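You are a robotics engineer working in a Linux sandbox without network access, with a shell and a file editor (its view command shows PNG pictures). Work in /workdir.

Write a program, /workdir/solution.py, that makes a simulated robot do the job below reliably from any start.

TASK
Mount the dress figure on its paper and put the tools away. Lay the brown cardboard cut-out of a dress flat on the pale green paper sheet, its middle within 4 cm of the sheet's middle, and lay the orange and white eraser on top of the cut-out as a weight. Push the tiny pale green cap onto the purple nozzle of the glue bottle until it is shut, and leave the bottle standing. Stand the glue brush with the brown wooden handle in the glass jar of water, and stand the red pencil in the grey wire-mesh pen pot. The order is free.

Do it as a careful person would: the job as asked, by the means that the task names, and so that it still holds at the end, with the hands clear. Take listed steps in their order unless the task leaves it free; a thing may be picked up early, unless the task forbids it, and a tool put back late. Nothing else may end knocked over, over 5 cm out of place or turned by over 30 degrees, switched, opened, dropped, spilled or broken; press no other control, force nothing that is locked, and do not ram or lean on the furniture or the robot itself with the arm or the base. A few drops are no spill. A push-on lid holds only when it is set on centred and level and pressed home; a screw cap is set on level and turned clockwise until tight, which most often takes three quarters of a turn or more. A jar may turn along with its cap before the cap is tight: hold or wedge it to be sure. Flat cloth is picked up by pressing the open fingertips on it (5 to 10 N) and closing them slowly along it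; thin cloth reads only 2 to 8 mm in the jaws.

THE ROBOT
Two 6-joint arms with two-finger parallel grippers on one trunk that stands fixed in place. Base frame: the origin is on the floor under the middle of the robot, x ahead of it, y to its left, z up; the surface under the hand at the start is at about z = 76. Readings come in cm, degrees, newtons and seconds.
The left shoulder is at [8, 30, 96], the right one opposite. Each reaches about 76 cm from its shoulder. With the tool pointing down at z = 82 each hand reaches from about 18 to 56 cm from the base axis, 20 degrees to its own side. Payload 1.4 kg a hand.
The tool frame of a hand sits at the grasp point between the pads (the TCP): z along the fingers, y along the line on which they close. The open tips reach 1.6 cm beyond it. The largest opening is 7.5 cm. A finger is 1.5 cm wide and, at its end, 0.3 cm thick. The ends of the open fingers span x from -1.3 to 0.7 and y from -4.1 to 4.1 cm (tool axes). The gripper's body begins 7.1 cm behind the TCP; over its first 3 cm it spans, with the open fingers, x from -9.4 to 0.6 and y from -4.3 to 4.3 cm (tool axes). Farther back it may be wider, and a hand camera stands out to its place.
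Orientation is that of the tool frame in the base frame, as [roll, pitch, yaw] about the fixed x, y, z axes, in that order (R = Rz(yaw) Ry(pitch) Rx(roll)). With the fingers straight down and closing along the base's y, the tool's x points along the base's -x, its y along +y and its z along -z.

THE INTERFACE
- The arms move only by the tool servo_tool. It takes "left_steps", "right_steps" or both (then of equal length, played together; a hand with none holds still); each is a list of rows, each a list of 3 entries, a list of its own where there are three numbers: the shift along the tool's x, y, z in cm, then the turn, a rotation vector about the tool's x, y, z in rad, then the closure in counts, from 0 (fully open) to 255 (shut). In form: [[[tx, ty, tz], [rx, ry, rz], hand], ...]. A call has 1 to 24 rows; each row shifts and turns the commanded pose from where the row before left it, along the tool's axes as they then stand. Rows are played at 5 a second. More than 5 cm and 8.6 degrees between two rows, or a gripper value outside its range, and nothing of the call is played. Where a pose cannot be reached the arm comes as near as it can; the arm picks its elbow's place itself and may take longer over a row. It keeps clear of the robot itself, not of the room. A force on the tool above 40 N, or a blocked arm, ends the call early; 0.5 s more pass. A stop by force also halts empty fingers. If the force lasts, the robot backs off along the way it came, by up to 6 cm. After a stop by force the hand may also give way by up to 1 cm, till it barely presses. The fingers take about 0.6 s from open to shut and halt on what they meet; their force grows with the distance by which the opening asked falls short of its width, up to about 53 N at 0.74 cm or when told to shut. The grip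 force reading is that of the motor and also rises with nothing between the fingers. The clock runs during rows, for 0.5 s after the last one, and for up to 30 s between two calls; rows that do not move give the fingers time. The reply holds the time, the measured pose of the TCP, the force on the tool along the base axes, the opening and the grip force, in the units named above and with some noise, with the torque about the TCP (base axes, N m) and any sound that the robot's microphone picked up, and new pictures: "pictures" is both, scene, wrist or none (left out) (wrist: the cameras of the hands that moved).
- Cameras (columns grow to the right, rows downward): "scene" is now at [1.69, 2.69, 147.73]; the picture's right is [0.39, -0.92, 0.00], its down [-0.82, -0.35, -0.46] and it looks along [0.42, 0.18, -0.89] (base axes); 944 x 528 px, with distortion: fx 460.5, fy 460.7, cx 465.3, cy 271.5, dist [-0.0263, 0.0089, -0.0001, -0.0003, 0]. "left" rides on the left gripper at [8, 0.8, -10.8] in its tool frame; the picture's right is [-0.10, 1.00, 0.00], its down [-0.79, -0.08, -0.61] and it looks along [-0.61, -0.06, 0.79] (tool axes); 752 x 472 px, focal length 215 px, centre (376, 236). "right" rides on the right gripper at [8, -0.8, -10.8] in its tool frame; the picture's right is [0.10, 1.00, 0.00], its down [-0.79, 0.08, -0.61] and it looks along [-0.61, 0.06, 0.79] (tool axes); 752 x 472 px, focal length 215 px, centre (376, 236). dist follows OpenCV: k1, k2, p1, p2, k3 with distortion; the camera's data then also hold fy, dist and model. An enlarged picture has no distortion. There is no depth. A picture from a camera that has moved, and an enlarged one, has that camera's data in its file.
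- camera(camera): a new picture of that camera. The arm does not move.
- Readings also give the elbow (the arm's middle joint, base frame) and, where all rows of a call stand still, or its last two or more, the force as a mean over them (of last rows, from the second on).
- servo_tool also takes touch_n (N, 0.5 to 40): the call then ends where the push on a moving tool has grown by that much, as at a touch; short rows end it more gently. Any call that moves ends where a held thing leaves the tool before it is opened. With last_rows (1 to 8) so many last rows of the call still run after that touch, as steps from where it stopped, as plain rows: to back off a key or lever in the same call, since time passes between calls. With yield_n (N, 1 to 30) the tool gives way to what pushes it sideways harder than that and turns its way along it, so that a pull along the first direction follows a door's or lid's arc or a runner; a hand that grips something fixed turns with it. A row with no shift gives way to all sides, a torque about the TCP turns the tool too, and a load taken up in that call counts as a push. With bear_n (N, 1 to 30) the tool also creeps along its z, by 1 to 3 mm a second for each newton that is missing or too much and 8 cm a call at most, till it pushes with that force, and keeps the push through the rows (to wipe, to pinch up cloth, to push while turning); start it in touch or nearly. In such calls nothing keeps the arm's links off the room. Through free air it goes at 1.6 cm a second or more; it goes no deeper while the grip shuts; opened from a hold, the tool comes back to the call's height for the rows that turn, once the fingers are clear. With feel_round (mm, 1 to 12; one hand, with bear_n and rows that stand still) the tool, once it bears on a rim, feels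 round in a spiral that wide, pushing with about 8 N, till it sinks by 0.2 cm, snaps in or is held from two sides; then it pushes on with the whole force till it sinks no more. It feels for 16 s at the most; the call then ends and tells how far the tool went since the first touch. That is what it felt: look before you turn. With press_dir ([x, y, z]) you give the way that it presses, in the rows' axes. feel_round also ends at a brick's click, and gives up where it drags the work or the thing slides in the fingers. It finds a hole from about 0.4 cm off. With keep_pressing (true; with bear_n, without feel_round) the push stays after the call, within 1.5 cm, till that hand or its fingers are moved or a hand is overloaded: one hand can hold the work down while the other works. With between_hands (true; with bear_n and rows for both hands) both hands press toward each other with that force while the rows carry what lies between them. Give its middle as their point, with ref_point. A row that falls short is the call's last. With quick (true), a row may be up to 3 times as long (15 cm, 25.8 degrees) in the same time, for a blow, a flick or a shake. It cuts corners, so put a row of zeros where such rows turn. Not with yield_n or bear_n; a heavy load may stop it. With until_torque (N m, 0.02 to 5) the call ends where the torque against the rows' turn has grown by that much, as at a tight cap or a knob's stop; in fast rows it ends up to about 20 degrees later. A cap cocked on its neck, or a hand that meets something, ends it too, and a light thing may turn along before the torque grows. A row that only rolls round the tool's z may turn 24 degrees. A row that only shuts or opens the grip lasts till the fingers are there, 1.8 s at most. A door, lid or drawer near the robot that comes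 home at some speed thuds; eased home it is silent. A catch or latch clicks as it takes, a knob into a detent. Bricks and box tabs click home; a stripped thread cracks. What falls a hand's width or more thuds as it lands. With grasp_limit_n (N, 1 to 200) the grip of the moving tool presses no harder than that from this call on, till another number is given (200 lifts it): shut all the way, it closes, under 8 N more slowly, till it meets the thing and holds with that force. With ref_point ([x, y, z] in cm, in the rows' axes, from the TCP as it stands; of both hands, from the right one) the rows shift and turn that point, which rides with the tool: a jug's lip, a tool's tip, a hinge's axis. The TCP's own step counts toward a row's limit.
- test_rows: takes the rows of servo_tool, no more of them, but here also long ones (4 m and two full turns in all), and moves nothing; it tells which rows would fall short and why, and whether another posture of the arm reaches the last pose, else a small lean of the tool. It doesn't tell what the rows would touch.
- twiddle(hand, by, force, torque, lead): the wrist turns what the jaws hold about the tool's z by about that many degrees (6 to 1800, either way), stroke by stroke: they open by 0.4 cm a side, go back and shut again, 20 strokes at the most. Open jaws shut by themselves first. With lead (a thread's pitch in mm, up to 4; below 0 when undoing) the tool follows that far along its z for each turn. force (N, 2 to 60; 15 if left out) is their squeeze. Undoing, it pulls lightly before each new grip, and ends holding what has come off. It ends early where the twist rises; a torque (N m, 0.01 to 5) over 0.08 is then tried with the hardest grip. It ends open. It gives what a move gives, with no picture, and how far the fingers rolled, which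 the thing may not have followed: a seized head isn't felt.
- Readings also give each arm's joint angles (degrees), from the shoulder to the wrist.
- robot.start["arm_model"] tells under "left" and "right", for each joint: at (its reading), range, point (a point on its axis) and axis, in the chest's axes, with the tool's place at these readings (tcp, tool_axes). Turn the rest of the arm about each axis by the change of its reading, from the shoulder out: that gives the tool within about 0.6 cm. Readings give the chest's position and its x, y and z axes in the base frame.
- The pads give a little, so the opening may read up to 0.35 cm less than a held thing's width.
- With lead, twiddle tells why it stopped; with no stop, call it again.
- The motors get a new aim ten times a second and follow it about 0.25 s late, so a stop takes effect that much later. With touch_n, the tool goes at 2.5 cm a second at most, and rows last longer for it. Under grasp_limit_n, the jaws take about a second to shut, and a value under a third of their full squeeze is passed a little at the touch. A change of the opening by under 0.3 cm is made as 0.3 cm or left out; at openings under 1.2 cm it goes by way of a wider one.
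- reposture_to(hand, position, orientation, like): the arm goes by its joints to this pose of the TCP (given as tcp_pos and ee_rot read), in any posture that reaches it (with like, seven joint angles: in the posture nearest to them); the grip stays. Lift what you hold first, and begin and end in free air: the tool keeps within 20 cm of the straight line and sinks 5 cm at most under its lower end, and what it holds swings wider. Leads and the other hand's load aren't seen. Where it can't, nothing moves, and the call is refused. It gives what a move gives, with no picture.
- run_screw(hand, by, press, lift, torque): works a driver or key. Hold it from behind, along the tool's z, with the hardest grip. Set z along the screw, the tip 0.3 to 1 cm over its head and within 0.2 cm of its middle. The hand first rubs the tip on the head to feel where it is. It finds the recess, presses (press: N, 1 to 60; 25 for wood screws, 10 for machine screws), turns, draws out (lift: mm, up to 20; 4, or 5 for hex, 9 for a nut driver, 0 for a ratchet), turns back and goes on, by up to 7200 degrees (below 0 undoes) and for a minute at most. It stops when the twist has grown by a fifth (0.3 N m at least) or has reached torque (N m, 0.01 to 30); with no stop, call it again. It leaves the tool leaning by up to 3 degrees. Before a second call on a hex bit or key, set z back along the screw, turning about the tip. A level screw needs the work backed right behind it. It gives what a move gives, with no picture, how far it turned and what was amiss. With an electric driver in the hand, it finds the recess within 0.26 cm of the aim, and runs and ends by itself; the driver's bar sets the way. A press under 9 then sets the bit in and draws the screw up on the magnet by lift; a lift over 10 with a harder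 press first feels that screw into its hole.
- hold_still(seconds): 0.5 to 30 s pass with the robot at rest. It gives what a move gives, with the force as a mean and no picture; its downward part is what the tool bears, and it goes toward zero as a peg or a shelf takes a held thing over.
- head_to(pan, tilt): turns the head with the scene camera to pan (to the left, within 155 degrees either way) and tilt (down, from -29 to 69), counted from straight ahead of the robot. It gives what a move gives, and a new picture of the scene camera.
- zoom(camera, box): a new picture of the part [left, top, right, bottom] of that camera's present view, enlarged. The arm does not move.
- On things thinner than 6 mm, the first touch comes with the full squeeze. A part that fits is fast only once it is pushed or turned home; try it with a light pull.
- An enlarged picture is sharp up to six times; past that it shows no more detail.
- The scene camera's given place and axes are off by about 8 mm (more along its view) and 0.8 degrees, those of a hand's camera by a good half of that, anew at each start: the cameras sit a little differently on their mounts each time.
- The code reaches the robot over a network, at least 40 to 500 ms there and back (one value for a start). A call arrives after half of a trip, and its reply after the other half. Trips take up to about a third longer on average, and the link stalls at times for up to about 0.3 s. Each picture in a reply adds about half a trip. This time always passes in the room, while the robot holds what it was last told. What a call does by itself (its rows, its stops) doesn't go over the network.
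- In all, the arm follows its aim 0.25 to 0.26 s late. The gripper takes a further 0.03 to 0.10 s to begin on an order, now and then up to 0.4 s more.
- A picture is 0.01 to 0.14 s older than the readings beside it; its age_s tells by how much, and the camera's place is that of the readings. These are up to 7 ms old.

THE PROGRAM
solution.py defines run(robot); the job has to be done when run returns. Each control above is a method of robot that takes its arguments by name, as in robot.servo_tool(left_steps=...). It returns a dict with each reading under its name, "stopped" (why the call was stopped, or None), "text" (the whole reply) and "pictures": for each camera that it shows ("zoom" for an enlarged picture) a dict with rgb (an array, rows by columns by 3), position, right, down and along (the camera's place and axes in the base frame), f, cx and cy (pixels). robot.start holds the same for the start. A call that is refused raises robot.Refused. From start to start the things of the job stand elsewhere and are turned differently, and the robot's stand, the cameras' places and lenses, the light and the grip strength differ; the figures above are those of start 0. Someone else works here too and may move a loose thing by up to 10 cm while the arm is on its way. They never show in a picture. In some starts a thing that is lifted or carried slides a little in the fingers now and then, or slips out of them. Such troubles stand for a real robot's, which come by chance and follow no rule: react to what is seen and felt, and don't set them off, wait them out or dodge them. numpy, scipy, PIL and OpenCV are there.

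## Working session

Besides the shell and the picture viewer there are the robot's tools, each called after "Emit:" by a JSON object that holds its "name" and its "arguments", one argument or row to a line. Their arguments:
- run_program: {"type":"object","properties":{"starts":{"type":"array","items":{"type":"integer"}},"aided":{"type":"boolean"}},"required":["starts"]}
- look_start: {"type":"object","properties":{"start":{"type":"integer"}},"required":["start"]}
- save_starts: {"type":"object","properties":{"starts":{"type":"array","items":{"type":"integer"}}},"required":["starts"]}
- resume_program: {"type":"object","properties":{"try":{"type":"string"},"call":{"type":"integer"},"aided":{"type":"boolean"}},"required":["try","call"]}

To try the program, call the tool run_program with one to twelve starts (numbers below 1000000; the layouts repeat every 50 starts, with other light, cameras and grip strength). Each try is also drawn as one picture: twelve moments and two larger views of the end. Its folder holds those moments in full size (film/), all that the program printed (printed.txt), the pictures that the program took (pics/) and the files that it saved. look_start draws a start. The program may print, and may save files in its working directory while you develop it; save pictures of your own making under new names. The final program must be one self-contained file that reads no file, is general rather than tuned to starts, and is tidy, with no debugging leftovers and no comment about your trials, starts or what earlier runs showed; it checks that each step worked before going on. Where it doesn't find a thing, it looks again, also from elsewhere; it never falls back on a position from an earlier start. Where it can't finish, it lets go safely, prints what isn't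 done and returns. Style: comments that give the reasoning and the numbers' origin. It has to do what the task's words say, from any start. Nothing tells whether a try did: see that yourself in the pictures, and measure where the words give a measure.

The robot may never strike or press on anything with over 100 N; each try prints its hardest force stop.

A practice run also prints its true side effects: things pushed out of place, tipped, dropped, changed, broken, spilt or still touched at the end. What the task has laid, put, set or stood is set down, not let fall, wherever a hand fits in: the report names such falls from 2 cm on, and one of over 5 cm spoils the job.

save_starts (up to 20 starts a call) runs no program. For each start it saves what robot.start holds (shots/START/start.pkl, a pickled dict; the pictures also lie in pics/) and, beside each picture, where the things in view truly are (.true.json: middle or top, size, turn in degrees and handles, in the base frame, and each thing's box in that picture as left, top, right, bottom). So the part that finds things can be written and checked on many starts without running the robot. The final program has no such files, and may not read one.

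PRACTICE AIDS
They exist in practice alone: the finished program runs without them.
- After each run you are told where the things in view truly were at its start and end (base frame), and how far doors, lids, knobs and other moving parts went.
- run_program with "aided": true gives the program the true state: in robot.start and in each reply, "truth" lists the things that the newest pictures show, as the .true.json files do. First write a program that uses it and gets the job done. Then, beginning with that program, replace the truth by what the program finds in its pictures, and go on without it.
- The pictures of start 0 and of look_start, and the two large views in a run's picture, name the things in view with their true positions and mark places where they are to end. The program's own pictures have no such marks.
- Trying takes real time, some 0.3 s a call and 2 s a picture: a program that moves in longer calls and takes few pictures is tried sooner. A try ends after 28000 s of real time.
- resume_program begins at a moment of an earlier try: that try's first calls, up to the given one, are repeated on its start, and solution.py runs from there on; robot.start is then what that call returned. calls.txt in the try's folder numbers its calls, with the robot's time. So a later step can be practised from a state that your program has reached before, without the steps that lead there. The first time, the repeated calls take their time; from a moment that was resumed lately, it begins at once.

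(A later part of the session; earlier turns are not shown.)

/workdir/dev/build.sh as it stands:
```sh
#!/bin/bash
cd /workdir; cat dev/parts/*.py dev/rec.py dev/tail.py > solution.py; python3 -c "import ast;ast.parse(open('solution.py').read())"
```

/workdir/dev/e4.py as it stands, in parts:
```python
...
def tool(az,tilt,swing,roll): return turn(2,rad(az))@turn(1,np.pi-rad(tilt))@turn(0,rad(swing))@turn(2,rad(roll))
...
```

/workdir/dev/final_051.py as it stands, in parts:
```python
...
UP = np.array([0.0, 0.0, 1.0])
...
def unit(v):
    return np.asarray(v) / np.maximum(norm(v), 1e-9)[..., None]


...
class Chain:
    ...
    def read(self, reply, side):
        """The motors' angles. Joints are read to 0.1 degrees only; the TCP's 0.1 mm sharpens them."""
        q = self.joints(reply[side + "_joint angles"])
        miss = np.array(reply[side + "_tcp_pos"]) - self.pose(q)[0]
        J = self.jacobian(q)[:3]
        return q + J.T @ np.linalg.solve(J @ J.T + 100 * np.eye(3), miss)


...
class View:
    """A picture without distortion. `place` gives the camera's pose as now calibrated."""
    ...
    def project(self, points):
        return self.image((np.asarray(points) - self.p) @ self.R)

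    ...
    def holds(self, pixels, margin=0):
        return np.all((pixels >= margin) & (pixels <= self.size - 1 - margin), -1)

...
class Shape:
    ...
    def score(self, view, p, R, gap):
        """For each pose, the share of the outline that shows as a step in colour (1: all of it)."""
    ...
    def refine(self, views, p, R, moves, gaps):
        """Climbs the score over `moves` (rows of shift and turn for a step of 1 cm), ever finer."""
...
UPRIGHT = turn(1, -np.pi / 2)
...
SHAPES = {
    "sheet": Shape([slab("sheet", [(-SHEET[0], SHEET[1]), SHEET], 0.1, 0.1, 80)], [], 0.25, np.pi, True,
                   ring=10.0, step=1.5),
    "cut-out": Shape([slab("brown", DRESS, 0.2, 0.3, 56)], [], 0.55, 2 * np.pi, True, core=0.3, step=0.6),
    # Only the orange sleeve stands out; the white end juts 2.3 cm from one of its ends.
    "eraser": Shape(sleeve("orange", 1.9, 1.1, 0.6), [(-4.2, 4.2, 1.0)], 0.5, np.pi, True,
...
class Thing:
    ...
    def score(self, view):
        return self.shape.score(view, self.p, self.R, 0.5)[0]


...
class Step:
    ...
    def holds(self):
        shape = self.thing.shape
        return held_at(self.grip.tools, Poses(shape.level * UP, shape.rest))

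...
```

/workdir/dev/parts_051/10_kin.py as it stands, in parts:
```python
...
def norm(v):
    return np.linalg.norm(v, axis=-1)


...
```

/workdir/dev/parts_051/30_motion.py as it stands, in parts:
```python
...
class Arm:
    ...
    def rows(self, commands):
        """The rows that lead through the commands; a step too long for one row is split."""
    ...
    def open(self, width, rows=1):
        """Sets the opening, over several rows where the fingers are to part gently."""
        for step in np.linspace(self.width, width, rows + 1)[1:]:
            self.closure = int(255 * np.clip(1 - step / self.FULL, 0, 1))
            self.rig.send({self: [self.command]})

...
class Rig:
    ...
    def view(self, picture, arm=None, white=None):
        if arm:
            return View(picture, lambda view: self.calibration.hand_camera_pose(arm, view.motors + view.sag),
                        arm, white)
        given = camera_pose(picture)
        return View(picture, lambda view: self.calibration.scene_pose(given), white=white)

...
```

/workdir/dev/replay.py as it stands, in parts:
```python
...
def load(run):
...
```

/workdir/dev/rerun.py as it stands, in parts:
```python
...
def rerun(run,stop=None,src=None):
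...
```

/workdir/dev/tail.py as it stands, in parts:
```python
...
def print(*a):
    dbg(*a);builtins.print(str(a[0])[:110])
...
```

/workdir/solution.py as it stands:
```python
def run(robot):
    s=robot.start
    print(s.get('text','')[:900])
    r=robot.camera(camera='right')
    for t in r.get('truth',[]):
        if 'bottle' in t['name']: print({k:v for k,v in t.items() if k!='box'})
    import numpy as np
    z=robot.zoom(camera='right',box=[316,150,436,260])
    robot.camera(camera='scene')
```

Emit:
{"name": "resume_program", "arguments": {
  "try": "053_start529",
  "call": 152,
  "aided": true
}}

```text
start 529: the program ran to its end; ended at 315 s after 3 calls; force stops 0; side effects: glue bottle/cap is still touched; picture: runs/055_start529/film.png
truly, at the start (base frame, cm): cardboard dress cut-out middle [21.9, -42.9, 76.2], turned -147.0 degrees; green paper sheet middle [12.0, -21.9, 76.2], its own corners [[14.6, -3.9, 76.1], [-5.7, -25.4, 77.0], [9.6, -39.7, 77.4], [29.9, -18.4, 76.1]], 100% lying open; eraser middle [40.4, -49.0, 76.6], turned -130.0 degrees; glue bottle middle [37.8, -8.1, 82.4], turned -159.0 degrees; glue brush middle [59.8, 1.2, 76.6], turned 61.0 degrees; brush water jar middle [32.0, -26.7, 80.4], turned -57.0 degrees; pencil middle [39.7, 2.6, 76.4], turned 120.0 degrees; pen pot middle [43.7, -36.1, 80.9], turned 39.0 degrees; glue bottle cap middle [30.4, -9.2, 77.1], turned -135.0 degrees; cardboard base middle [63.5, 28.2, 76.5], turned -45.0 degrees; photo frame middle [70.1, -25.5, 76.5], turned -135.0 degrees; masking tape roll middle [67.2, -10.6, 76.9], turned -135.0 degrees; printer print key middle [77.2, -47.7, 79.1], slid to -0.0 (shut 0.0, open 0.2); printer cord middle [71.1, -58.9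, 76.5]; ruler middle [29.3, -71.8, 76.1], turned -136.0 degrees; lake photo middle [79.9, 14.1, 76.1], its own corners [[78.0, 19.6, 76.0], [74.1, 14.6, 76.0], [81.8, 8.6, 76.0], [85.7, 13.7, 76.0]], 100% lying open
truly, at the end (base frame, cm): cardboard dress cut-out middle [14.4, -19.3, 76.2], turned 106.0 degrees; green paper sheet middle [12.0, -21.7, 76.1], its own corners [[14.6, -3.8, 76.1], [-5.8, -25.2, 77.0], [9.5, -39.6, 77.4], [29.8, -18.2, 76.2]], 100% lying open; eraser middle [18.9, -18.8, 76.9], turned 3.0 degrees; glue bottle middle [37.8, -8.1, 82.4], turned -159.0 degrees; glue brush middle [59.8, 1.2, 76.6], turned 61.0 degrees; brush water jar middle [32.0, -26.7, 80.4], turned -57.0 degrees; pencil middle [39.7, 2.6, 76.4], turned 120.0 degrees; pen pot middle [43.7, -36.1, 80.9], turned 39.0 degrees; glue bottle cap middle [38.5, -8.5, 89.1], turned -138.0 degrees; photo frame middle [70.1, -25.5, 76.5], turned -135.0 degrees
truly, parts that move: printer print key slides from 0 (shut) to 2 (open) mm: -0 at the start, -0 to -0 on the way, -0 at the end
clock: 314.6
left_tcp_pos: [13.73, 59.67, 99.34]
left_ee_rot: [179.7, -0.2, -104.6]
left_wrist_force: [0.4, -0.9, 0.3]
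left_ft_torque: [0.01, 0.02, -0.02]
left_width: 7.49
left_gripper_force: 0.0
left_joint angles: [-75.2, 17.7, 0.0, 81.0, 81.5, 90.3, 0.1]
left_elbow: [8.6, 39.71, 121.1]
right_tcp_pos: [38.4, -7.16, 90.34]
right_ee_rot: [-175.6, 0.4, -43.9]
right_wrist_force: [-0.1, 0.5, 2.2]
right_ft_torque: [0.02, 0.04, 0.05]
right_width: 1.28
right_gripper_force: 27.1
right_joint angles: [41.2, 23.8, 0.0, 93.2, 58.5, 89.2, -94.8]
right_elbow: [15.5, -21.58, 120.1]
right joints allow a turn about the tool's z of: [220.0, -20.0]
chest position: [0.01, 0.0, 96.0]
chest axes: [[1.0, 0.0, 0.0], [0.0, 1.0, 0.0], [0.0, 0.0, 1.0]]
head pan, tilt: [-0.1, 58.0]
{'name': 'glue bottle', 'centre': [37.8, -8.1, 82.4], 'size': [3.9, 3.9, 12.8], 'yaw': -159.0, 'tilt': 1, 'foot_top_z': [76.0, 88.9]}
{'name': 'glue bottle cap', 'centre': [38.5, -8.5, 89.1], 'size': [1.5, 1.5, 2.3], 'yaw': -138.0, 'tilt': 4, 'foot_top_z': [87.9, 90.3]}
```

```bash
cd /workdir; cat dev/parts/*.py > solution.py; ls runs/*/log.pkl | sed 's/runs.//;s/_start.*//' | uniq -c | tr '\n' ' '; du -sh runs; nproc; free -g | head -2; cat dev/parts/20_calib.py | sed -n 1,125p; grep -l "NOT DOWN cap" runs/*/debug.txt
```

```text
      1 005       3 006       1 007       2 008       8 009       3 010       1 013       8 014       4 016       4 017       4 018       4 019       2 021       2 022       8 023       5 024      10 025      10 026       6 030      10 031      10 032       6 033      10 034      10 035      10 036      11 037       1 042       1 043       1 044       1 045       1 046       1 047       1 048       1 049       1 050 17G	runs
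2
               total        used        free      shared  buff/cache   available
Mem:               3           0           3           0           0           3


# ---------------------------------------------------------------- pictures and calibration

def log_colours(rgb):
    """Three log levels for each pixel: lightness, green against red and blue, and red against blue."""
    red, green, blue = np.moveaxis(np.log(blur(rgb.astype(np.float32), 0.7) + 8), -1, 0)
    return np.stack([(red + green + blue) / 3, green - (red + blue) / 2, red - blue], -1)


def table_white(rgb, levels):
    """The white table's levels: it is the least green of what is bright, as the sheet is nearly as bright."""
    peak = rgb[::5, ::5].max(-1)
    bright = levels[::5, ::5][peak <= max(249, peak.min())]
    bright = bright[bright[:, 0] >= np.percentile(bright[:, 0], 65)]
    return np.median(bright[bright[:, 1] <= np.median(bright[:, 1])], 0)


# How much a pixel is of a colour, from its levels less the table's. Shadows change the lightness only.
COLOURS = {
    # Where a black hand may hide the sheet there is no telling, or its rim would pass for the sheet's.
    "sheet": lambda light, green, warm: np.where(
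        light > -1.05, ramp(green, 0.01, 0.13) * ramp(np.abs(warm + 0.13), 0.33, 0.18), np.nan),
    "mint": lambda light, green, warm: ramp(green, 0.005, 0.09) * ramp(warm, 0.3, 0.15) * ramp(light, -1.6, -1.2),
    "label": lambda light, green, warm: ramp(green, 0.04, 0.15) * ramp(light, -0.5, -0.9) * ramp(warm, 0.2, 0.05),
    # The blurred rim of a yellow thing is brown too, so nothing both warm and green may be near.
    "brown": lambda light, green, warm: (
        ramp(warm, 0.08, 0.45) * ramp(warm, 1.1, 0.8) * ramp(np.abs(green - 0.04), 0.2, 0.1)
        * ramp(cv2.dilate(np.minimum(green, warm / 3), np.ones((7, 7))), 0.2, 0.14)),
    # Glare pales orange to salmon, which is as warm as cardboard but less green.
    "orange": lambda light, green, warm: ramp(green, -0.22, -0.1) * np.maximum(
        ramp(warm, 0.45, 1.2), ramp(warm, 0.1, 0.4) * ramp(green, 0.0, -0.04)),
    "red": lambda light, green, warm: ramp(green, -0.03, -0.28) * ramp(warm, 0.1, 0.4),
    "purple": lambda light, green, warm: ramp(green, -0.02, -0.17) * ramp(warm, 0.3, 0.1) * ramp(light, -0.3, -0.8),
    "grey": lambda light, green, warm: (ramp(light, 0.3, -1.1) * ramp(light, -2.0, -1.5)
                                        * ramp(np.hypot(2 * green, warm), 0.4, 0.22)),
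    "bare": lambda light, green, warm: ((np.hypot(2 * green, warm) < 0.17) & (light > -0.8)
                                        & (blur(np.abs(light - blur(light, 3.0)), 1.5) < 0.04)),
}


class View:
    """A picture without distortion. `place` gives the camera's pose as now calibrated."""

    def __init__(self, picture, place, arm=None, white=None):
        self.rgb, self.place, self.arm = picture["rgb"], place, arm
        if arm:
            self.motors, self.sag = arm.motors, np.zeros(6)
        self.f = np.array([picture["f"], picture.get("fy", picture["f"])], float)
        self.c = np.array([picture["cx"], picture["cy"]], float)
        self.size = np.array(self.rgb.shape[1::-1])
        if np.any(picture.get("dist", 0)):
            K = np.array([[self.f[0], 0, self.c[0]], [0, self.f[1], self.c[1]], [0, 0, 1]])
            self.rgb = cv2.undistort(self.rgb, K, np.array(picture["dist"], float))
        self.levels, self.maps = log_colours(self.rgb), {}
        self.white = table_white(self.rgb, self.levels) if white is None else white
        self.update()

    def update(self):
        self.p, self.R = self.place(self)

    def image(self, local):
        """The pixels of points given in the camera's axes."""
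        return local[..., :2] / np.maximum(local[..., 2:], 1e-3) * self.f + self.c

    def project(self, points):
        return self.image((np.asarray(points) - self.p) @ self.R)

    def local_rays(self, pixels):
        xy = (np.asarray(pixels, float) - self.c) / self.f
        return np.concatenate([xy, np.ones_like(xy[..., :1])], -1)

    def hit(self, pixels, z):
        """Where the pixels' rays meet the height z."""
        rays = self.local_rays(pixels) @ self.R.T
        return self.p + rays * ((z - self.p[2]) / np.minimum(rays[..., 2], -1e-3))[..., None]

    def holds(self, pixels, margin=0):
        return np.all((pixels >= margin) & (pixels <= self.size - 1 - margin), -1)

    def pixels(self):
        return np.stack(np.meshgrid(np.arange(self.size[0]), np.arange(self.size[1])), -1)

    def colour(self, name):
        """A map of how much each pixel is of one of the COLOURS. Three are kept: no thing has more."""
        if name not in self.maps:
            self.maps = dict(list(self.maps.items())[-2:])
            self.maps[name] = COLOURS[name](*np.moveaxis(self.levels - self.white, -1, 0)).astype(np.float32)
            if name == "sheet":         # nor behind the robot's plate, which may shine as brightly as the table
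                behind = [self.hit(self.pixels(), z)[..., 0] < EDGE + 0.5 for z in PLATE_LEVELS]
                self.maps[name][np.any(behind, 0)] = np.nan
        return self.maps[name]

    def veiled(self, centres, radii):
        """A copy that is blank wherever one of the spheres would be seen."""
        blank = covered(unit(self.local_rays(self.pixels()[2::4, 2::4]) @ self.R.T), centres - self.p, radii)
        other = copy.copy(self)
        other.levels, other.maps = self.levels.copy(), {}
        other.levels[cv2.resize(np.uint8(blank), self.size.tolist()) > 0] = np.nan
        return other


def camera_pose(picture):
    u, _, vt = np.linalg.svd(np.column_stack([picture[k] for k in ("right", "down", "along")]))
    return np.array(picture["position"], float), u @ vt


def sample(image, pixels, border=0.0):
    """Bilinear samples of an image at an array of pixels of any shape."""
    flat = np.clip(pixels, -9999, 9999).reshape(-1, 2).astype(np.float32)
    padded = np.resize(flat, (-(-len(flat) // 1024), 1024, 2))      # remap limits a side's length
    out = cv2.remap(image, padded, None, cv2.INTER_LINEAR, borderValue=(border,) * 4)
    return out.reshape((-1,) + image.shape[2:])[:len(flat)].reshape(pixels.shape[:-1] + image.shape[2:])


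def blur(image, sigma):
    return cv2.GaussianBlur(image, (0, 0), sigma)


def texture(rgb):
    """Band-passed log colour, which the cameras' gains and casts drop out of."""
    level = np.log(rgb.astype(np.float32) + 25)
    return blur(level, 1.0) - blur(level, 4.0)


runs/017_start230/debug.txt
runs/023_start307/debug.txt
runs/025_start314/debug.txt
```

```bash
cd /workdir; cat dev/rec.py; for r in 017_start230 023_start307 025_start314; do grep -A4 -B6 "NOT DOWN cap" runs/$r/debug.txt | cut -c1-170 | grep -E "cap|bottle"; echo; done; grep -h "^[0-9]* over cap" runs/03[0-7]*/debug.txt | awk '{print $4,$5}' | sort | uniq -c | sort -k2,2 -k3.5n | tr '\n' ' '; sed -n 125,305p dev/parts/20_calib.py | grep -n "def \|class "
```

```text
import pickle
class Rec:
    def __init__(s,r): s.r=r;s.start=r.start;s.log=[];s.Refused=r.Refused;s.f=open('log.pkl','wb');s.f.write(b']');s.add('start',{},r.start)
    def add(s,n,k,o):
        s.f.write(pickle.dumps((n,k,o),3)[:-1]+b'a.');s.f.flush();s.f.seek(-1,1);s.log.append((n,k,{'truth':o.get('truth',[])}))
    def __getattr__(s,n):
        def f(**k):
            o=getattr(s.r,n)(**k);s.add(n,k,o);return o
        return f
108    spot cap hand True 0.98/0.96 [37.36  9.74 76.  ] 0.97/0.84 [36.98  8.17 76.75] ([38.0, 10.0, 77.1], -90.0, 0)
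108   measure cap True
115 lifted cap l tilt30 w1.08 bel [37.3   9.8  80.44] true ([37.9, 10.0, 81.4], -76.0, 4) tgt (array([55.77,  8.42, 76.  ]), ([55.9, 8.7, 82.4], 103.0, 0))
118    spot bottle hand True 0.80/0.75 [55.62  7.87 76.  ] ([55.9, 8.7, 82.4], 103.0, 0)
118   measure bottle True
118 over cap l tilt30 w1.08 bel [55.71  8.36 90.47] true ([56.2, 8.7, 91.4], -36.0, 3) tgt (array([55.62,  7.87, 76.  ]), ([55.9, 8.7, 82.4], 103.0, 0))
123   NOT DOWN cap [ 0.59 -0.2   2.14]
130    spot bottle hand True 0.77/0.73 [55.7   7.95 76.  ] ([55.9, 8.7, 82.4], 103.0, 0)
130   measure bottle True
130 over cap l tilt30 w1.08 bel [55.64  7.87 90.35] true ([56.1, 8.1, 91.3], -36.0, 3) tgt (array([55.7 ,  7.95, 76.  ]), ([55.9, 8.7, 82.4], 103.0, 0))
136   NOT DOWN cap [ 0.54 -0.3   2.15]
140    spot bottle hand True 0.78/0.73 [55.72  7.92 76.  ] ([55.9, 8.7, 82.4], 103.0, 0)
140   measure bottle True
140 over cap l tilt30 w1.08 bel [55.67  8.04 90.46] true ([56.1, 8.3, 91.4], -36.0, 3) tgt (array([55.72,  7.92, 76.  ]), ([55.9, 8.7, 82.4], 103.0, 0))
146   NOT DOWN cap [ 0.56 -0.19  2.18]
147 Looking again: the cap does not go into its place
148 over cap l tilt30 w1.08 bel [53.95 24.2  80.06] true ([54.4, 24.3, 81.1], -16.0, 3) tgt None
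157    spot bottle 1 True 0.70/0.46 [56.1  8.4 76. ] ([55.9, 8.7, 82.4], 103.0, 0)
157    spot cap 1 True 0.88/0.70 [53.93 23.89 76.  ] 0.86/0.68 [53.26 23.6  76.75] ([54.2, 24.3, 77.1], -17.0, 0)
161    spot cap hand True 0.96/0.93 [53.91 24.04 76.  ] 0.96/0.83 [55.49 24.28 76.75] ([54.2, 24.3, 77.1], -17.0, 0)
161   measure cap True
169 lifted cap l tilt30 w1.17 bel [54.07 24.14 80.62] true ([54.5, 24.6, 81.8], -15.0, 1) tgt (array([56.1,  8.4, 76. ]), ([55.9, 8.7, 82.4], 103.0, 0))
173    spot bottle hand True 0.78/0.73 [55.67  7.82 76.  ] ([55.9, 8.7, 82.4], 103.0, 0)
173   measure bottle True
173 over cap l tilt30 w1.17 bel [56.1   8.38 90.6 ] true ([56.7, 8.9, 91.8], -65.0, 2) tgt (array([55.67,  7.82, 76.  ]), ([55.9, 8.7, 82.4], 103.0, 0))
177   NOT DOWN cap [ 0.93 -0.45  1.81]
181    spot bottle hand True 0.76/0.72 [55.75  7.87 76.  ] ([55.9, 8.7, 82.4], 103.0, 0)
181   measure bottle True
181 over cap l tilt29 w1.17 bel [55.52  7.9  90.31] true ([56.1, 8.4, 91.5], -65.0, 2) tgt (array([55.75,  7.87, 76.  ]), ([55.9, 8.7, 82.4], 103.0, 0))
184   NOT DOWN cap [ 0.98 -0.36  1.83]
190    spot bottle hand True 0.77/0.72 [55.9   8.12 76.  ] ([55.9, 8.7, 82.4], 103.0, 0)
190   measure bottle True
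190 over cap l tilt29 w1.17 bel [55.7   7.88 90.7 ] true ([56.3, 8.4, 91.9], -35.0, 1) tgt (array([55.9 ,  8.12, 76.  ]), ([55.9, 8.7, 82.4], 103.0, 0))
200    spot bottle 1 True 0.66/0.43 [55.34  8.39 76.  ] ([55.6, 8.8, 82.4], 103.0, 0)

93    spot cap hand True 0.95/0.92 [32.12 10.16 76.  ] 0.95/0.69 [32.93 10.71 76.75] ([33.0, 10.0, 77.1], -90.0, 0)
93   measure cap True
97 lifted cap l tilt0 w1.31 bel [32.07 10.27 80.55] true ([33.0, 10.2, 81.9], -87.0, 4) tgt (array([42.6 , 10.85, 76.  ]), ([43.3, 10.3, 82.4], -49.0, 0))
100    spot bottle hand True 0.70/0.63 [42.42 10.9  76.  ] ([43.3, 10.3, 82.4], -49.0, 0)
100   measure bottle True
100 over cap l tilt1 w1.2 bel [42.43 10.8  90.31] true ([43.6, 10.5, 91.5], -55.0, 3) tgt (array([42.42, 10.9 , 76.  ]), ([43.3, 10.3, 82.4], -49.0, 0))
102   NOT DOWN cap [0.73 0.04 1.77]
106    spot bottle hand True 0.68/0.56 [42.37 10.82 76.  ] ([43.3, 10.3, 82.4], -49.0, 0)
106   measure bottle True
106 over cap l tilt0 w1.2 bel [42.6  10.91 90.42] true ([43.7, 10.7, 91.5], -56.0, 2) tgt (array([42.37, 10.82, 76.  ]), ([43.3, 10.3, 82.4], -49.0, 0))
117   NOT DOWN cap [ 0.66  0.76 -0.74]
121    spot bottle hand True 0.53/0.47 [42.37 10.8  76.  ] ([43.3, 10.3, 82.4], -49.0, 0)
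121   measure bottle True
121 over cap l tilt0 w1.22 bel [42.38 11.02 90.3 ] true ([43.9, 11.3, 91.0], -48.0, 61) tgt (array([42.37, 10.8 , 76.  ]), ([43.3, 10.3, 82.4], -49.0, 0))
134    spot bottle 1 True 0.55/0.39 [42.86 10.89 76.  ] ([43.2, 10.4, 82.4], -50.0, 0)

72    spot cap hand True 0.93/0.90 [37.36 10.17 76.  ] 0.67/0.44 [37.64 10.91 76.75] ([38.0, 10.0, 77.1], -90.0, 0)
72   measure cap True
76 lifted cap r tilt10 w1.31 bel [37.41 10.26 80.17] true ([38.2, 10.0, 81.8], -85.0, 5) tgt (array([48.27, -1.6 , 76.  ]), ([48.0, -1.1, 82.4], -132.0, 0))
81    spot bottle hand True 0.77/0.66 [47.55 -1.1  76.  ] ([48.0, -1.1, 82.4], -132.0, 0)
81   measure bottle True
81 over cap r tilt10 w1.31 bel [48.43 -1.58 90.75] true ([48.8, -1.6, 92.8], 34.0, 4) tgt (array([47.55, -1.1 , 76.  ]), ([48.0, -1.1, 82.4], -132.0, 0))
89   NOT DOWN cap [-0.13 -0.13 -0.73]
93    spot bottle hand True 0.73/0.59 [47.7  -1.48 76.  ] ([48.0, -1.1, 82.4], -132.0, 0)
93   measure bottle True
93 over cap r tilt10 w1.3 bel [47.59 -1.08 90.46] true ([47.9, -0.9, 92.5], 34.0, 4) tgt (array([47.7 , -1.48, 76.  ]), ([48.0, -1.1, 82.4], -132.0, 0))
102   NOT DOWN cap [-0.26  0.01 -0.77]
106    spot bottle hand True 0.76/0.61 [47.55 -1.28 76.  ] ([47.9, -1.3, 82.4], -132.0, 0)
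106   measure bottle True
106 over cap r tilt10 w1.3 bel [47.71 -1.51 90.32] true ([48.1, -1.4, 92.3], 34.0, 3) tgt (array([47.55, -1.28, 76.  ]), ([47.9, -1.3, 82.4], -132.0, 0))
114   NOT DOWN cap [-0.17 -0.32 -0.8 ]
115 Looking again: the cap does not go into its place
118 over cap r tilt10 w1.3 bel [ 45.97 -40.09  80.26] true ([46.5, -40.0, 82.5], 3.0, 3) tgt None
130    spot cap 1 True 0.81/0.60 [ 45.93 -40.06  76.  ] 0.80/0.59 [ 45.49 -39.69  76.75] ([46.3, -40.0, 77.1], 3.0, 0)
130  plan CapBottle cap 0.9 right

      1 l tilt11       1 l tilt20       2 l tilt30       8 l tilt1       9 l tilt10      29 l tilt0       1 r tilt11       3 r tilt10       4 r tilt1       8 r tilt0 2:def fingertip(view, due):
15:class Calibration:
32:    def __init__(self, arms):
36:    def first(self, arm):
39:    def share(self, arm, x=None):
42:    def scene_pose(self, given, x=None):
46:    def mount(self, arm, x=None):
50:    def hand_camera_pose(self, arm, motors, x=None):
56:    def set_reference(self, view, given):
67:    def landmarks(self, x, heights):
72:    def match(self, view, reach):
96:    def agreeing(self, view, ids, pixels):
109:    def find_tips(self, views):
119:    def fit(self, views):
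136:    def misses(self, x, heights):
147:    def adjust(self, slack, rounds=7):
177:    def support(self, arm):
```

```bash
cd /workdir; cat > dev/capset.py <<'E'
# collects, for each capping attempt in aided logs, the hand's zoom picture, beliefs and truth
import sys,glob,pickle,os,gc,numpy as np
sys.path.insert(0,'/workdir/dev');from rerun import *
os.makedirs('/workdir/dev/capset',exist_ok=True)
for d in sys.argv[1:]:
    run=os.path.basename(d);out=f'/workdir/dev/capset/{run}.pkl'
    if os.path.exists(out): continue
    env=rerun(run);rob,job=env['rob'],env['job'];rows=[];last={}
    env['print']=lambda *a:None
    def true(name,i):
        for n,k,x in rob.log[:i+1][::-1]:
            for t in x.get('truth',[]):
                if t['name']==name: return t
    z0=env['Rig'].zoom
    def zoom(s,view,*a):
        v=z0(s,view,*a);last['prev']=last.get('zoom');last['zoom']=dict(rgb=v.rgb,f=v.f,c=v.c,p=v.p,R=v.R,white=v.white,i=rob.i,pose=view.arm and view.arm.pose);return v
    env['Rig'].zoom=zoom
    s0=env['CapBottle'].set_down
    def sd(s,arm,tool):
        hold=job.held[2]
        row=dict(run=run,i=rob.i,zoom=last['zoom'],capzoom=last['prev'],side=arm.side,pose=arm.pose,tool=(tool.p,tool.R),hold=(hold.p,hold.R),target=s.target.p,width=arm.width,shape=s.thing.shape is s.thing.shapes[0],
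                 cap=true('glue bottle cap',rob.i),bottle=true('glue bottle',rob.i),steps=[])
        rows.append(row);n0=env['Rig'].note
        def note(rig,reply):
            n0(rig,reply);row['steps'].append((rob.i,arm.pose,true('glue bottle cap',rob.i),true('glue bottle',rob.i),reply.get('heard'),reply[arm.side+'_wrist_force']))
        env['Rig'].note=note
        try: row['ok']=s0(s,arm,tool)
        finally: env['Rig'].note=n0
        if row['ok']: raise End
        return row['ok']
    env['CapBottle'].set_down=sd
    try: env['go']()
    except AssertionError as e: print(run,'diverged',e)
    pickle.dump(rows,open(out,'wb'));print(run,len(rows),[r.get('ok') for r in rows],flush=True)
    del env,rob,job;gc.collect()
E
(ls -d runs/03[1-7]* runs/02[356]* | xargs -P2 -n1 env OMP_NUM_THREADS=1 python3 dev/capset.py > /tmp/capset.out 2>&1 &) ; sh dev/build.sh
```

```text
(no output)
```

Emit:
{"name": "run_program", "arguments": {
  "starts": [529],
  "aided": true
}}

```text
start 529: the program ran to its end; ended at 428 s after 206 calls; force stops 0; side effects: none; picture: runs/056_start529/film.png
truly, at the start (base frame, cm): cardboard dress cut-out middle [21.9, -42.9, 76.2], turned -147.0 degrees; green paper sheet middle [12.0, -21.9, 76.2], its own corners [[14.6, -3.9, 76.1], [-5.7, -25.4, 77.0], [9.6, -39.7, 77.4], [29.9, -18.4, 76.1]], 100% lying open; eraser middle [40.4, -49.0, 76.6], turned -130.0 degrees; glue bottle middle [37.8, -8.1, 82.4], turned -159.0 degrees; glue brush middle [59.8, 1.2, 76.6], turned 61.0 degrees; brush water jar middle [32.0, -26.7, 80.4], turned -57.0 degrees; pencil middle [39.7, 2.6, 76.4], turned 120.0 degrees; pen pot middle [43.7, -36.1, 80.9], turned 39.0 degrees; glue bottle cap middle [30.4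, -9.2, 77.1], turned -135.0 degrees; cardboard base middle [63.5, 28.2, 76.5], turned -45.0 degrees; photo frame middle [70.1, -25.5, 76.5], turned -135.0 degrees; masking tape roll middle [67.2, -10.6, 76.9], turned -135.0 degrees; printer print key middle [77.2, -47.7, 79.1], slid to -0.0 (shut 0.0, open 0.2); printer cord middle [71.1, -58.9, 76.5]; ruler middle [29.3, -71.8, 76.1], turned -136.0 degrees; lake photo middle [79.9, 14.1, 76.1], its own corners [[78.0, 19.6, 76.0], [74.1, 14.6, 76.0], [81.8, 8.6, 76.0], [85.7, 13.7, 76.0]], 100% lying open
truly, at the end (base frame, cm): cardboard dress cut-out middle [15.3, -21.9, 76.2], turned 114.0 degrees; green paper sheet middle [12.1, -21.9, 76.1], its own corners [[14.7, -3.9, 76.1], [-5.7, -25.4, 77.0], [9.7, -39.7, 77.4], [29.9, -18.3, 76.2]], 100% lying open; eraser middle [19.5, -20.2, 76.9], turned 11.0 degrees; glue bottle middle [37.8, -8.2, 82.4], turned -159.0 degrees; glue brush middle [33.9, -25.8, 84.3], turned -162.0 degrees; brush water jar middle [32.0, -26.7, 80.4], turned -57.0 degrees; pencil middle [45.0, -35.1, 83.6], turned 40.0 degrees; pen pot middle [43.7, -36.1, 80.9], turned 40.0 degrees; rolled paper rose middle [4.2, -71.4, 76.6], turned -135.0 degrees; rolled paper rose middle [-1.1, -67.5, 76.6], turned -135.0 degrees; wooden star middle [9.8, -76.5, 76.2], turned -125.0 degrees; ruler middle [29.3, -71.8, 76.1], turned -136.0 degrees; rolled paper rose middle [-0.7, -73.5, 76.6], turned -135.0 degrees; wooden star middle [4.9, -79.4, 76.2], turned -95.0 degrees; glue gun switch middle [33.0, -84.4, 87.0], slid to 0.0 (shut 0.0, open 0.7); glue stick in the gun middle [29.5, -87.9, 87.0], slid to 0.0 (shut 0.0, open 5.2)
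truly, parts that move: printer print key slides from 0 (shut) to 2 (open) mm: -0 at the start, -0 to -0 on the way, -0 at the end; printer power key slides from 0 (shut) to 2 (open) mm: -0 at the start, -0 to -0 on the way, -0 at the end; printer lid turns from 0 (shut) to 105 (open) degrees: -0 at the start, -0 to -0 on the way, -0 at the end; glue gun switch slides from 0 (shut) to 7 (open) mm: 0 at the start, 0 to 0 on the way, 0 at the end; glue stick in the gun slides from 0 (shut) to 52 (open) mm: 0 at the start, 0 to 0 on the way, 0 at the end; glue gun stand turns from 0 (shut) to 95 (open) degrees: 0.2 at the start, 0.2 to 0.2 on the way, 0.2 at the end; glue gun trigger slides from 0 (shut) to 11 (open) mm: -0 at the start, -0 to -0 on the way, -0 at the end
Looking again: the cut-out is not to be seen from above
Looking again: the eraser lies otherwise than planned for
Done: all five steps are checked.
```

```bash
cd /workdir; cat dev/parts/*.py > solution.py; sleep 420; wc -l /tmp/capset.out; grep -v "1 \[True\]" /tmp/capset.out | tail; pgrep -fc capset.py
```

```text
111 /tmp/capset.out
                                    ~~~~^^^^^^^^^^^^^^^^^^^
FileNotFoundError: [Errno 2] No such file or directory: '/workdir/runs/032_start429/log.pkl'
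Traceback (most recent call last):
  File "/workdir/dev/capset.py", line 8, in <module>
    env=rerun(run);rob,job=env['rob'],env['job'];rows=[];last={}
  File "/workdir/dev/rerun.py", line 15, in rerun
    rob=env['rob']=Play(pickle.load(open(d+'/log.pkl','rb')),stop);job=env['job']=env['Job'](rob)
                                    ~~~~^^^^^^^^^^^^^^^^^^^
FileNotFoundError: [Errno 2] No such file or directory: '/workdir/runs/032_start442/log.pkl'
034_start453 0 []
0
```

```bash
cd /workdir; grep -v "1 \[True\]" /tmp/capset.out | grep start | grep -v File; cat > dev/capstat.py <<'E'
import glob,pickle,numpy as np
np.set_printoptions(suppress=True,precision=2,linewidth=200)
rows=[r for f in sorted(glob.glob('/workdir/dev/capset/*.pkl')) for r in pickle.load(open(f,'rb'))]
def axes(R):
    a=R[:,0]*[1,1,0];a/=np.linalg.norm(a);return np.array([a,np.cross([0,0,1],a),[0,0,1]])   # toward camera, side, up
if __name__=='__main__':
  E=[]
  for r in rows:
    p,R=r['pose'];A=axes(R);bel=p+R@r['hold'][0]+1.15*np.array([0,0,1])-r['target'];tru=np.array(r['cap']['centre'])-(np.array(r['bottle']['centre'])*[1,1,0]+[0,0,76])
    e=A@(tru-bel)
    # last step before the push: true offset
    st=[(A@(np.array(c['centre'])-np.array(b['centre'])*[1,1,0]-[0,0,76+1.15])) for i,pose,c,b,h,f in r['steps']]
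    hi=[s for s in st if s[2]>13.0]
    E.append(np.r_[e,hi[-1] if hi else [np.nan]*3])
    print(r['run'][2:],r['side'][0],f"tilt{np.degrees(np.arcsin(R[2,0])):4.0f} w{r['width']:.2f} ct{r['cap']['tilt']:2}",'err',e,'above',E[-1][3:],len(st),'' if r.get('ok') else 'FAIL')
  E=np.array(E);print(np.nanmean(E,0),np.nanstd(E,0))
E
python3 dev/capstat.py | awk 'NR%2==0 || /FAIL/'; python3 dev/capstat.py | tail -1
```

```text
023_start307 3 [False, False, True]
025_start314 4 [False, False, False, True]
034_start453 0 []
3_start304 l tilt  -0 w1.19 ct 3 err [-0.22  0.   -0.55] above [nan nan nan] 8 
3_start307 l tilt  -1 w1.20 ct 3 err [ 0.42 -0.03  0.04] above [ 0.5   0.02 13.55] 2 FAIL
3_start307 l tilt   0 w1.20 ct 2 err [ 0.35  0.07 -0.07] above [ 1.    0.05 13.25] 11 FAIL
3_start307 l tilt   0 w1.22 ct61 err [ 0.98  0.04 -0.45] above [ 0.72  0.07 13.05] 7 
3_start311 r tilt  10 w1.17 ct 3 err [ 0.13  0.03 -0.04] above [ 0.3  -0.05 13.25] 6 
3_start315 r tilt  -0 w1.33 ct 3 err [-0.1  -0.09  0.48] above [ 0.19 -0.23 13.65] 4 
5_start314 r tilt  10 w1.31 ct 4 err [-0.01  0.09  0.9 ] above [-0.1   0.02 14.15] 8 FAIL
5_start314 r tilt  10 w1.30 ct 4 err [-0.19  0.02  0.89] above [ 0.21  0.06 14.45] 9 FAIL
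5_start314 r tilt  10 w1.30 ct 3 err [ 0.13 -0.07  0.83] above [-0.2   0.03 14.25] 8 FAIL
5_start314 r tilt  11 w1.29 ct 3 err [0.09 0.03 0.18] above [ 0.33  0.14 14.15] 8 
5_start317 l tilt   0 w1.30 ct 1 err [-0.28  0.07 -0.12] above [-0.14 -0.01 13.45] 5 
5_start320 l tilt  -0 w1.25 ct 2 err [-0.04 -0.1   0.33] above [ 0.13 -0.18 13.55] 4 
5_start322 l tilt  10 w1.24 ct 2 err [-0.14 -0.02  0.15] above [-0.08  0.06 13.45] 4 
5_start327 r tilt  -0 w1.28 ct 2 err [-0.11 -0.1   0.05] above [ 0.13 -0.18 13.35] 6 
6_start324 r tilt  -1 w1.23 ct 2 err [ 0.33 -0.11  0.41] above [ 0.38 -0.14 13.75] 5 
6_start326 l tilt  -0 w1.33 ct 3 err [-0.34 -0.06  0.25] above [-0.21  0.06 13.55] 4 
6_start331 l tilt  10 w1.30 ct 4 err [-0.05  0.01  0.23] above [ 0.13  0.15 13.45] 6 
6_start334 l tilt  10 w1.24 ct 3 err [-0.21  0.06  0.36] above [-0.1   0.35 13.75] 8 
6_start368 r tilt   0 w1.33 ct 4 err [-0.19 -0.08  0.3 ] above [ 0.27 -0.16 13.65] 5 
1_start339 l tilt   0 w1.36 ct 3 err [-0.33 -0.03  0.37] above [-0.   -0.1  14.15] 5 
1_start341 l tilt  -0 w1.32 ct 3 err [0.07 0.02 0.29] above [-0.04 -0.14 13.55] 4 
1_start344 l tilt  -0 w1.27 ct 4 err [-0.17  0.03  0.24] above [ 0.    0.   13.65] 4 
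1_start347 l tilt  10 w1.30 ct 3 err [-0.17 -0.02  0.47] above [ 0.05  0.09 13.75] 5 
1_start349 l tilt  -0 w1.23 ct 2 err [-0.5  -0.06 -0.06] above [-0.28 -0.02 13.35] 4 
2_start386 r tilt  -1 w1.24 ct 3 err [-0.08 -0.04  0.27] above [ 0.15 -0.13 13.65] 5 
2_start388 l tilt   0 w1.32 ct 2 err [-0.3  -0.05  0.37] above [-0.1  -0.02 14.15] 6 
2_start408 l tilt  10 w1.23 ct 3 err [-0.05  0.06  0.29] above [-0.06  0.08 13.85] 4 
2_start427 r tilt   0 w1.27 ct 1 err [-0.17 -0.1   0.16] above [ 0.03 -0.2  13.55] 5 
2_start446 l tilt -30 w1.19 ct 3 err [-0.32  0.04  0.11] above [ 0.22  0.03 13.45] 6 
3_start314 r tilt  10 w1.37 ct 4 err [ 0.08 -0.06  0.54] above [-0.07  0.21 13.45] 8 
3_start388 l tilt  -1 w1.26 ct 2 err [-0.33 -0.03  0.15] above [-0.31  0.05 13.65] 4 
3_start429 r tilt   0 w1.29 ct 4 err [-0.2   0.09  0.1 ] above [-0.06  0.08 13.25] 5 
4_start450 l tilt  -0 w1.26 ct 0 err [-0.17  0.03 -0.04] above [-0.14  0.01 13.15] 4 
4_start452 l tilt   0 w1.20 ct 3 err [-0.28  0.05  0.1 ] above [-0.22  0.05 13.65] 4 
4_start455 l tilt  -1 w1.31 ct 4 err [-0.13  0.01  0.17] above [-0.04  0.14 13.65] 4 
4_start457 l tilt  -0 w1.30 ct 2 err [-0.06  0.02  0.36] above [ 0.14 -0.01 13.85] 4 
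4_start459 l tilt   1 w1.18 ct 0 err [-0.1   0.   -0.06] above [ 0.14  0.04 13.25] 6 
5_start453 l tilt  -0 w1.26 ct 3 err [-0.1   0.07  0.11] above [ 0.04  0.14 13.75] 4 
5_start461 r tilt  11 w1.22 ct 0 err [-0.26 -0.12  0.09] above [-0.01 -0.14 13.75] 4 
5_start463 l tilt  -0 w1.36 ct 2 err [-0.39  0.07  0.27] above [ 0.01  0.14 13.55] 4 
5_start465 r tilt  -0 w1.39 ct 3 err [-0.18 -0.03  0.65] above [ 0.06 -0.08 13.95] 6 
5_start467 l tilt   0 w1.29 ct 1 err [ 0.01 -0.03  0.41] above [ 0.19 -0.12 13.85] 6 
6_start469 l tilt   0 w1.30 ct 2 err [-0.28 -0.11  0.49] above [-0.01 -0.14 14.05] 4 
6_start471 l tilt   0 w1.27 ct 3 err [-0.21  0.1   0.34] above [-0.03  0.09 13.75] 4 
6_start473 l tilt   0 w1.28 ct 3 err [-0.09  0.16  0.3 ] above [ 0.09  0.05 13.65] 4 
6_start475 l tilt  10 w1.29 ct 4 err [-0.29 -0.15  0.17] above [-0.28 -0.15 13.35] 4 
6_start477 r tilt  -0 w1.24 ct 3 err [-0.23 -0.11  0.16] above [-0.09 -0.05 13.65] 4 
7_start479 r tilt  -0 w1.30 ct 4 err [-0.22 -0.11  0.13] above [ 0.13 -0.15 13.35] 4 
7_start481 l tilt  11 w1.24 ct 3 err [-0.34  0.07  0.18] above [-0.22  0.05 13.45] 4 
7_start483 l tilt -20 w1.22 ct 3 err [-0.41  0.02  0.04] above [ 0.08  0.06 13.35] 5 
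7_start485 l tilt   0 w1.25 ct 4 err [-0.25 -0.13  0.21] above [ 0.19  0.12 13.35] 4 
7_start487 l tilt  -0 w1.33 ct 3 err [-0.41  0.09  0.18] above [-0.04  0.14 13.95] 5 
[-0.17 -0.    0.22  0.02 -0.01 13.64] [0.21 0.08 0.24 0.21 0.12 0.27]
[-0.17 -0.    0.22  0.02 -0.01 13.64] [0.21 0.08 0.24 0.21 0.12 0.27]
```

```bash
cd /workdir; cat > /tmp/v.py <<'E'
import sys;sys.path.insert(0,'/workdir/dev')
from capstat import *
import cv2
sel=[r for r in rows if r['run'][-3:] in('307','314','349','446','483','465','324','475','304')][:16]
T=[]
for r in sel:
    im=cv2.resize(r['zoom']['rgb'][:,126:626,::-1],(330,312));cv2.putText(im,r['run'][1:3]+' '+r['run'][-3:],(3,18),0,0.6,(0,0,255),2);T.append(im)
while len(T)%4:T.append(0*T[0])
cv2.imwrite('/tmp/v.png',np.vstack([np.hstack(T[i:i+4]) for i in range(0,len(T),4)]))
print(sel[0]['zoom']['f'])
E
python3 /tmp/v.py
```

```text
[1137.9 1137.9]
```

View /tmp/v.png

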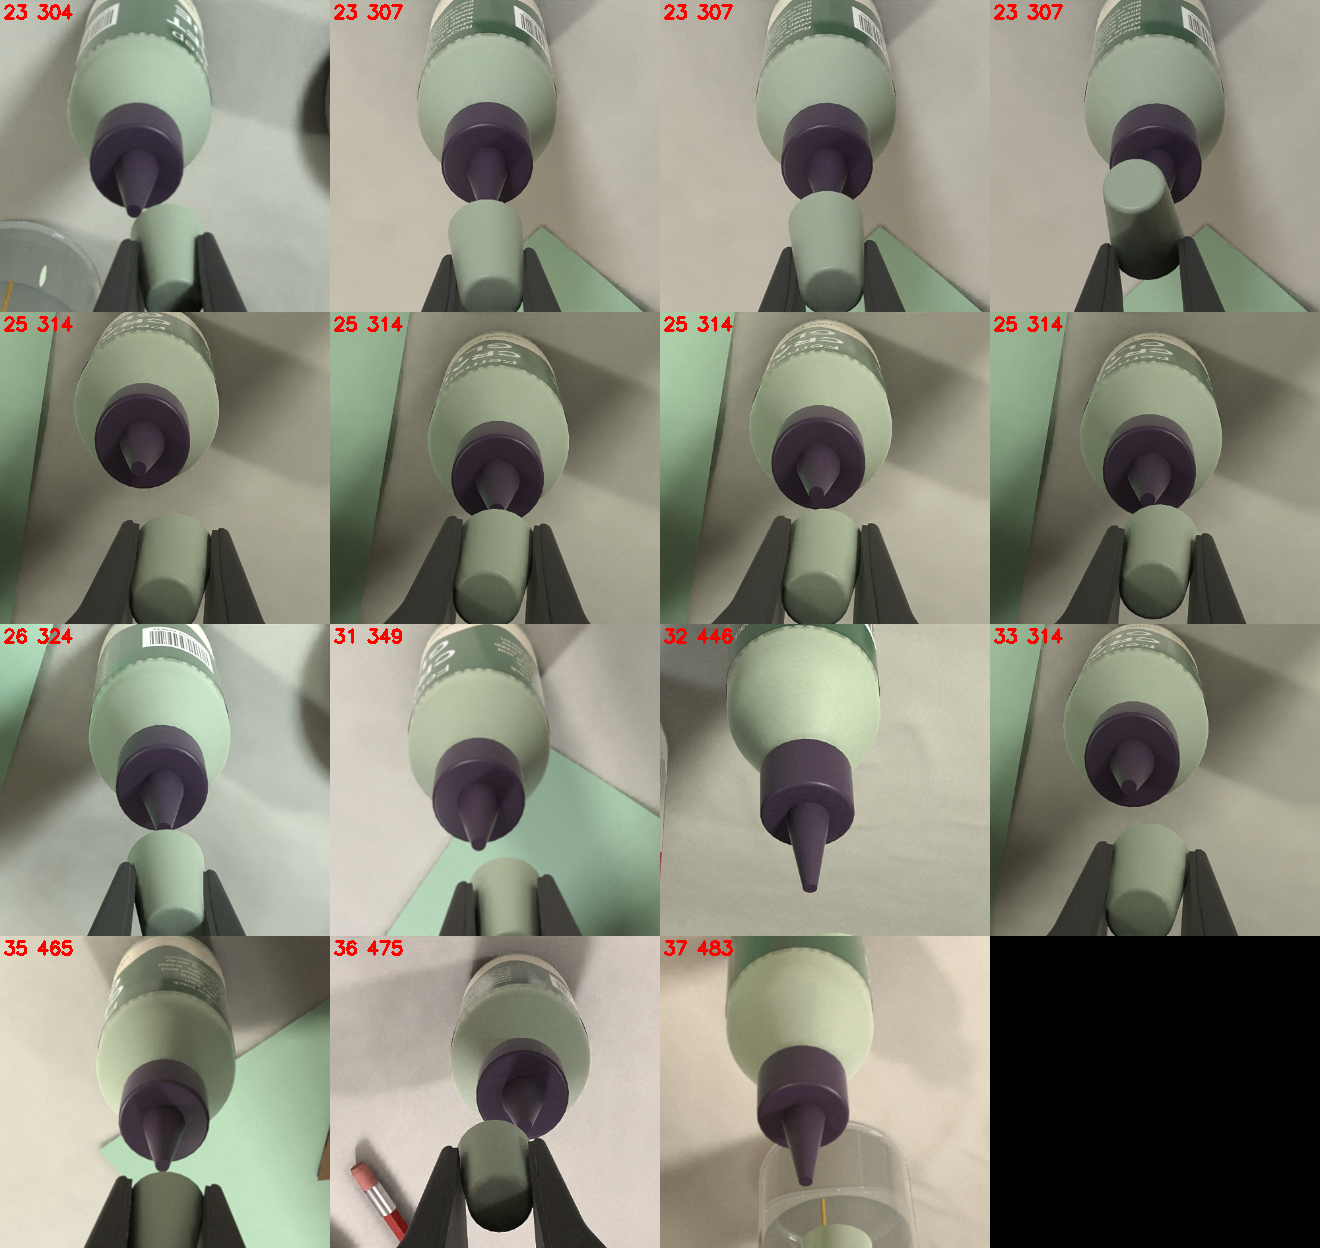

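```bash
cd /workdir; cat > dev/capfit.py <<'E'
import sys;sys.path.insert(0,'/workdir/dev')
from capstat import rows,axes
exec(open('/workdir/dev/final_051.py').read())
np.set_printoptions(suppress=True,precision=2,linewidth=200)
def mk(z):
    return View(dict(rgb=z['rgb'],f=z['f'][0],cx=z['c'][0],cy=z['c'][1]),lambda v:(z['p'],z['R']),white=z['white'])
cap,bot=SHAPES['cap'],SHAPES['bottle']
XY,XYZ=np.eye(6)[:2],np.eye(6)[:3]
out=[]
for r in rows:
    v=mk(r['zoom']);p,R=r['pose'];A=axes(R)
    hp,hR=p+R@r['hold'][0],R@r['hold'][1]
    if not v.holds(v.project(hp+1.2*UP),10): continue
    tru=np.array(r['cap']['centre'])-1.15*UP-(np.array(r['bottle']['centre'])*[1,1,0]+[0,0,76])
    c2,_=cap.refine([v],hp,hR,XY,[0.3,0.15,0.07])
    sight=unit(c2+UP-v.p);M=np.zeros((3,6));M[0,:3]=sight*3;M[1,:3]=A[1];M[2,:3]=np.cross(sight,A[1])
    c3,_=cap.refine([v],c2,hR,M,[0.1,0.05,0.03])
    b=r['target'];b2,_=bot.refine([v],b,UPRIGHT,XY,[0.2,0.1,0.05])
    sight=unit(b+10*UP-v.p);M[0,:3]=sight*3;M[2,:3]=np.cross(sight,A[1])
    b3,_=bot.refine([v],b2,UPRIGHT,M,[0.1,0.05,0.03])
    out.append([A@(tru-(c-bb)) for c,bb in ((hp,b),(c2,b2),(c3,b2),(c2,b3),(c3,b3))])
    r['fit']=out[-1]
    if abs(out[-1][0][0]+.17)>.3 or not r['ok']: print(r['run'],*out[-1],round(float(cap.score(v,c2,hR,0.1)[0]),2))
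out=np.array(out);print(len(out));print(np.median(out,0));print(1.48*np.median(np.abs(out-np.median(out,0)),0));print(out.std(0))
E
python3 dev/capfit.py
```

```text
023_start307 [ 0.42 -0.03  0.04] [-0.19 -0.03  0.04] [-0.17 -0.01  0.02] [-0.17 -0.04  0.05] [-0.14 -0.03  0.04] 0.64
023_start307 [ 0.35  0.07 -0.07] [-0.23  0.06 -0.07] [-0.21  0.03 -0.09] [-0.18  0.06  0.04] [-0.15  0.03  0.02] 0.67
023_start307 [ 0.98  0.04 -0.45] [ 0.75  0.03 -0.45] [ 0.25  0.12 -1.31] [ 0.78  0.03 -0.36] [ 0.28  0.11 -1.22] 0.3
025_start314 [-0.01  0.09  0.9 ] [0.42 0.08 0.9 ] [0.48 0.15 1.33] [0.24 0.04 0.49] [0.3  0.11 0.92] 0.72
025_start314 [-0.19  0.02  0.89] [0.11 0.02 0.89] [-0.21 -0.03  0.1 ] [ 0.06 -0.04  0.4 ] [-0.26 -0.09 -0.39] 0.7
025_start314 [ 0.13 -0.07  0.83] [0.44 0.03 0.83] [ 0.03 -0.04 -0.22] [ 0.14 -0.05 -0.43] [-0.27 -0.12 -1.48] 0.62
026_start324 [ 0.33 -0.11  0.41] [0.11 0.12 0.41] [0.45 0.19 1.04] [0.09 0.1  0.36] [0.42 0.17 0.99] 0.69
031_start349 [-0.5  -0.06 -0.06] [-0.49 -0.11 -0.06] [-0.61 -0.07 -0.33] [-0.49 -0.11  0.01] [-0.6  -0.06 -0.26] 0.29
033_start427 [ 0.15 -0.15  0.06] [-0.05 -0.03  0.06] [ 0.3  -0.01  0.8 ] [-0.06 -0.01 -0.02] [0.29 0.01 0.72] 0.72
033_start442 [-0.79  0.05 -0.01] [-0.58 -0.23 -0.01] [-0.07 -0.23  0.86] [-0.81 -0.3  -0.53] [-0.31 -0.29  0.34] 0.22
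037_start486 [-0.57 -0.06  0.54] [-0.3  -0.07  0.54] [0.51 0.05 1.98] [-0.14 -0.02  0.89] [0.67 0.1  2.33] 0.37
96
[[-0.19  0.    0.22]
 [-0.05 -0.01  0.22]
 [ 0.33 -0.02  1.04]
 [-0.06 -0.02  0.25]
 [ 0.33 -0.03  1.05]]
[[0.15 0.09 0.18]
 [0.2  0.09 0.18]
 [0.61 0.1  1.14]
 [0.19 0.08 0.29]
 [0.62 0.12 1.09]]
[[0.21 0.08 0.24]
 [0.26 0.09 0.24]
 [0.59 0.12 1.  ]
 [0.28 0.09 0.35]
 [0.6  0.12 1.02]]
```

```bash
cd /workdir; ls runs/054_start529/pics runs/055_start529/pics | tr '\n' ' '; cat > /tmp/m.py <<'E'
from PIL import Image
import glob
M=Image.new('RGB',(1200,480))
for i,r in enumerate(['054','055']):
    im=Image.open(glob.glob(f'runs/{r}_start529/pics/*zoom.png')[0]); print(im.size); im.thumbnail((600,480)); M.paste(im,(i*600,0))
M.save('/tmp/m529.png')
E
python3 /tmp/m.py; sed -n 1,158p dev/parts/28_body.py | grep -n -A12 "^def covered"
```

```text
runs/054_start529/pics: 171_right.json 171_right.png 172_zoom.json 172_zoom.png 173_scene.json 173_scene.png  runs/055_start529/pics: 188_right.json 188_right.png 189_zoom.json 189_zoom.png 190_scene.json 190_scene.png (752, 472)
(752, 472)
```

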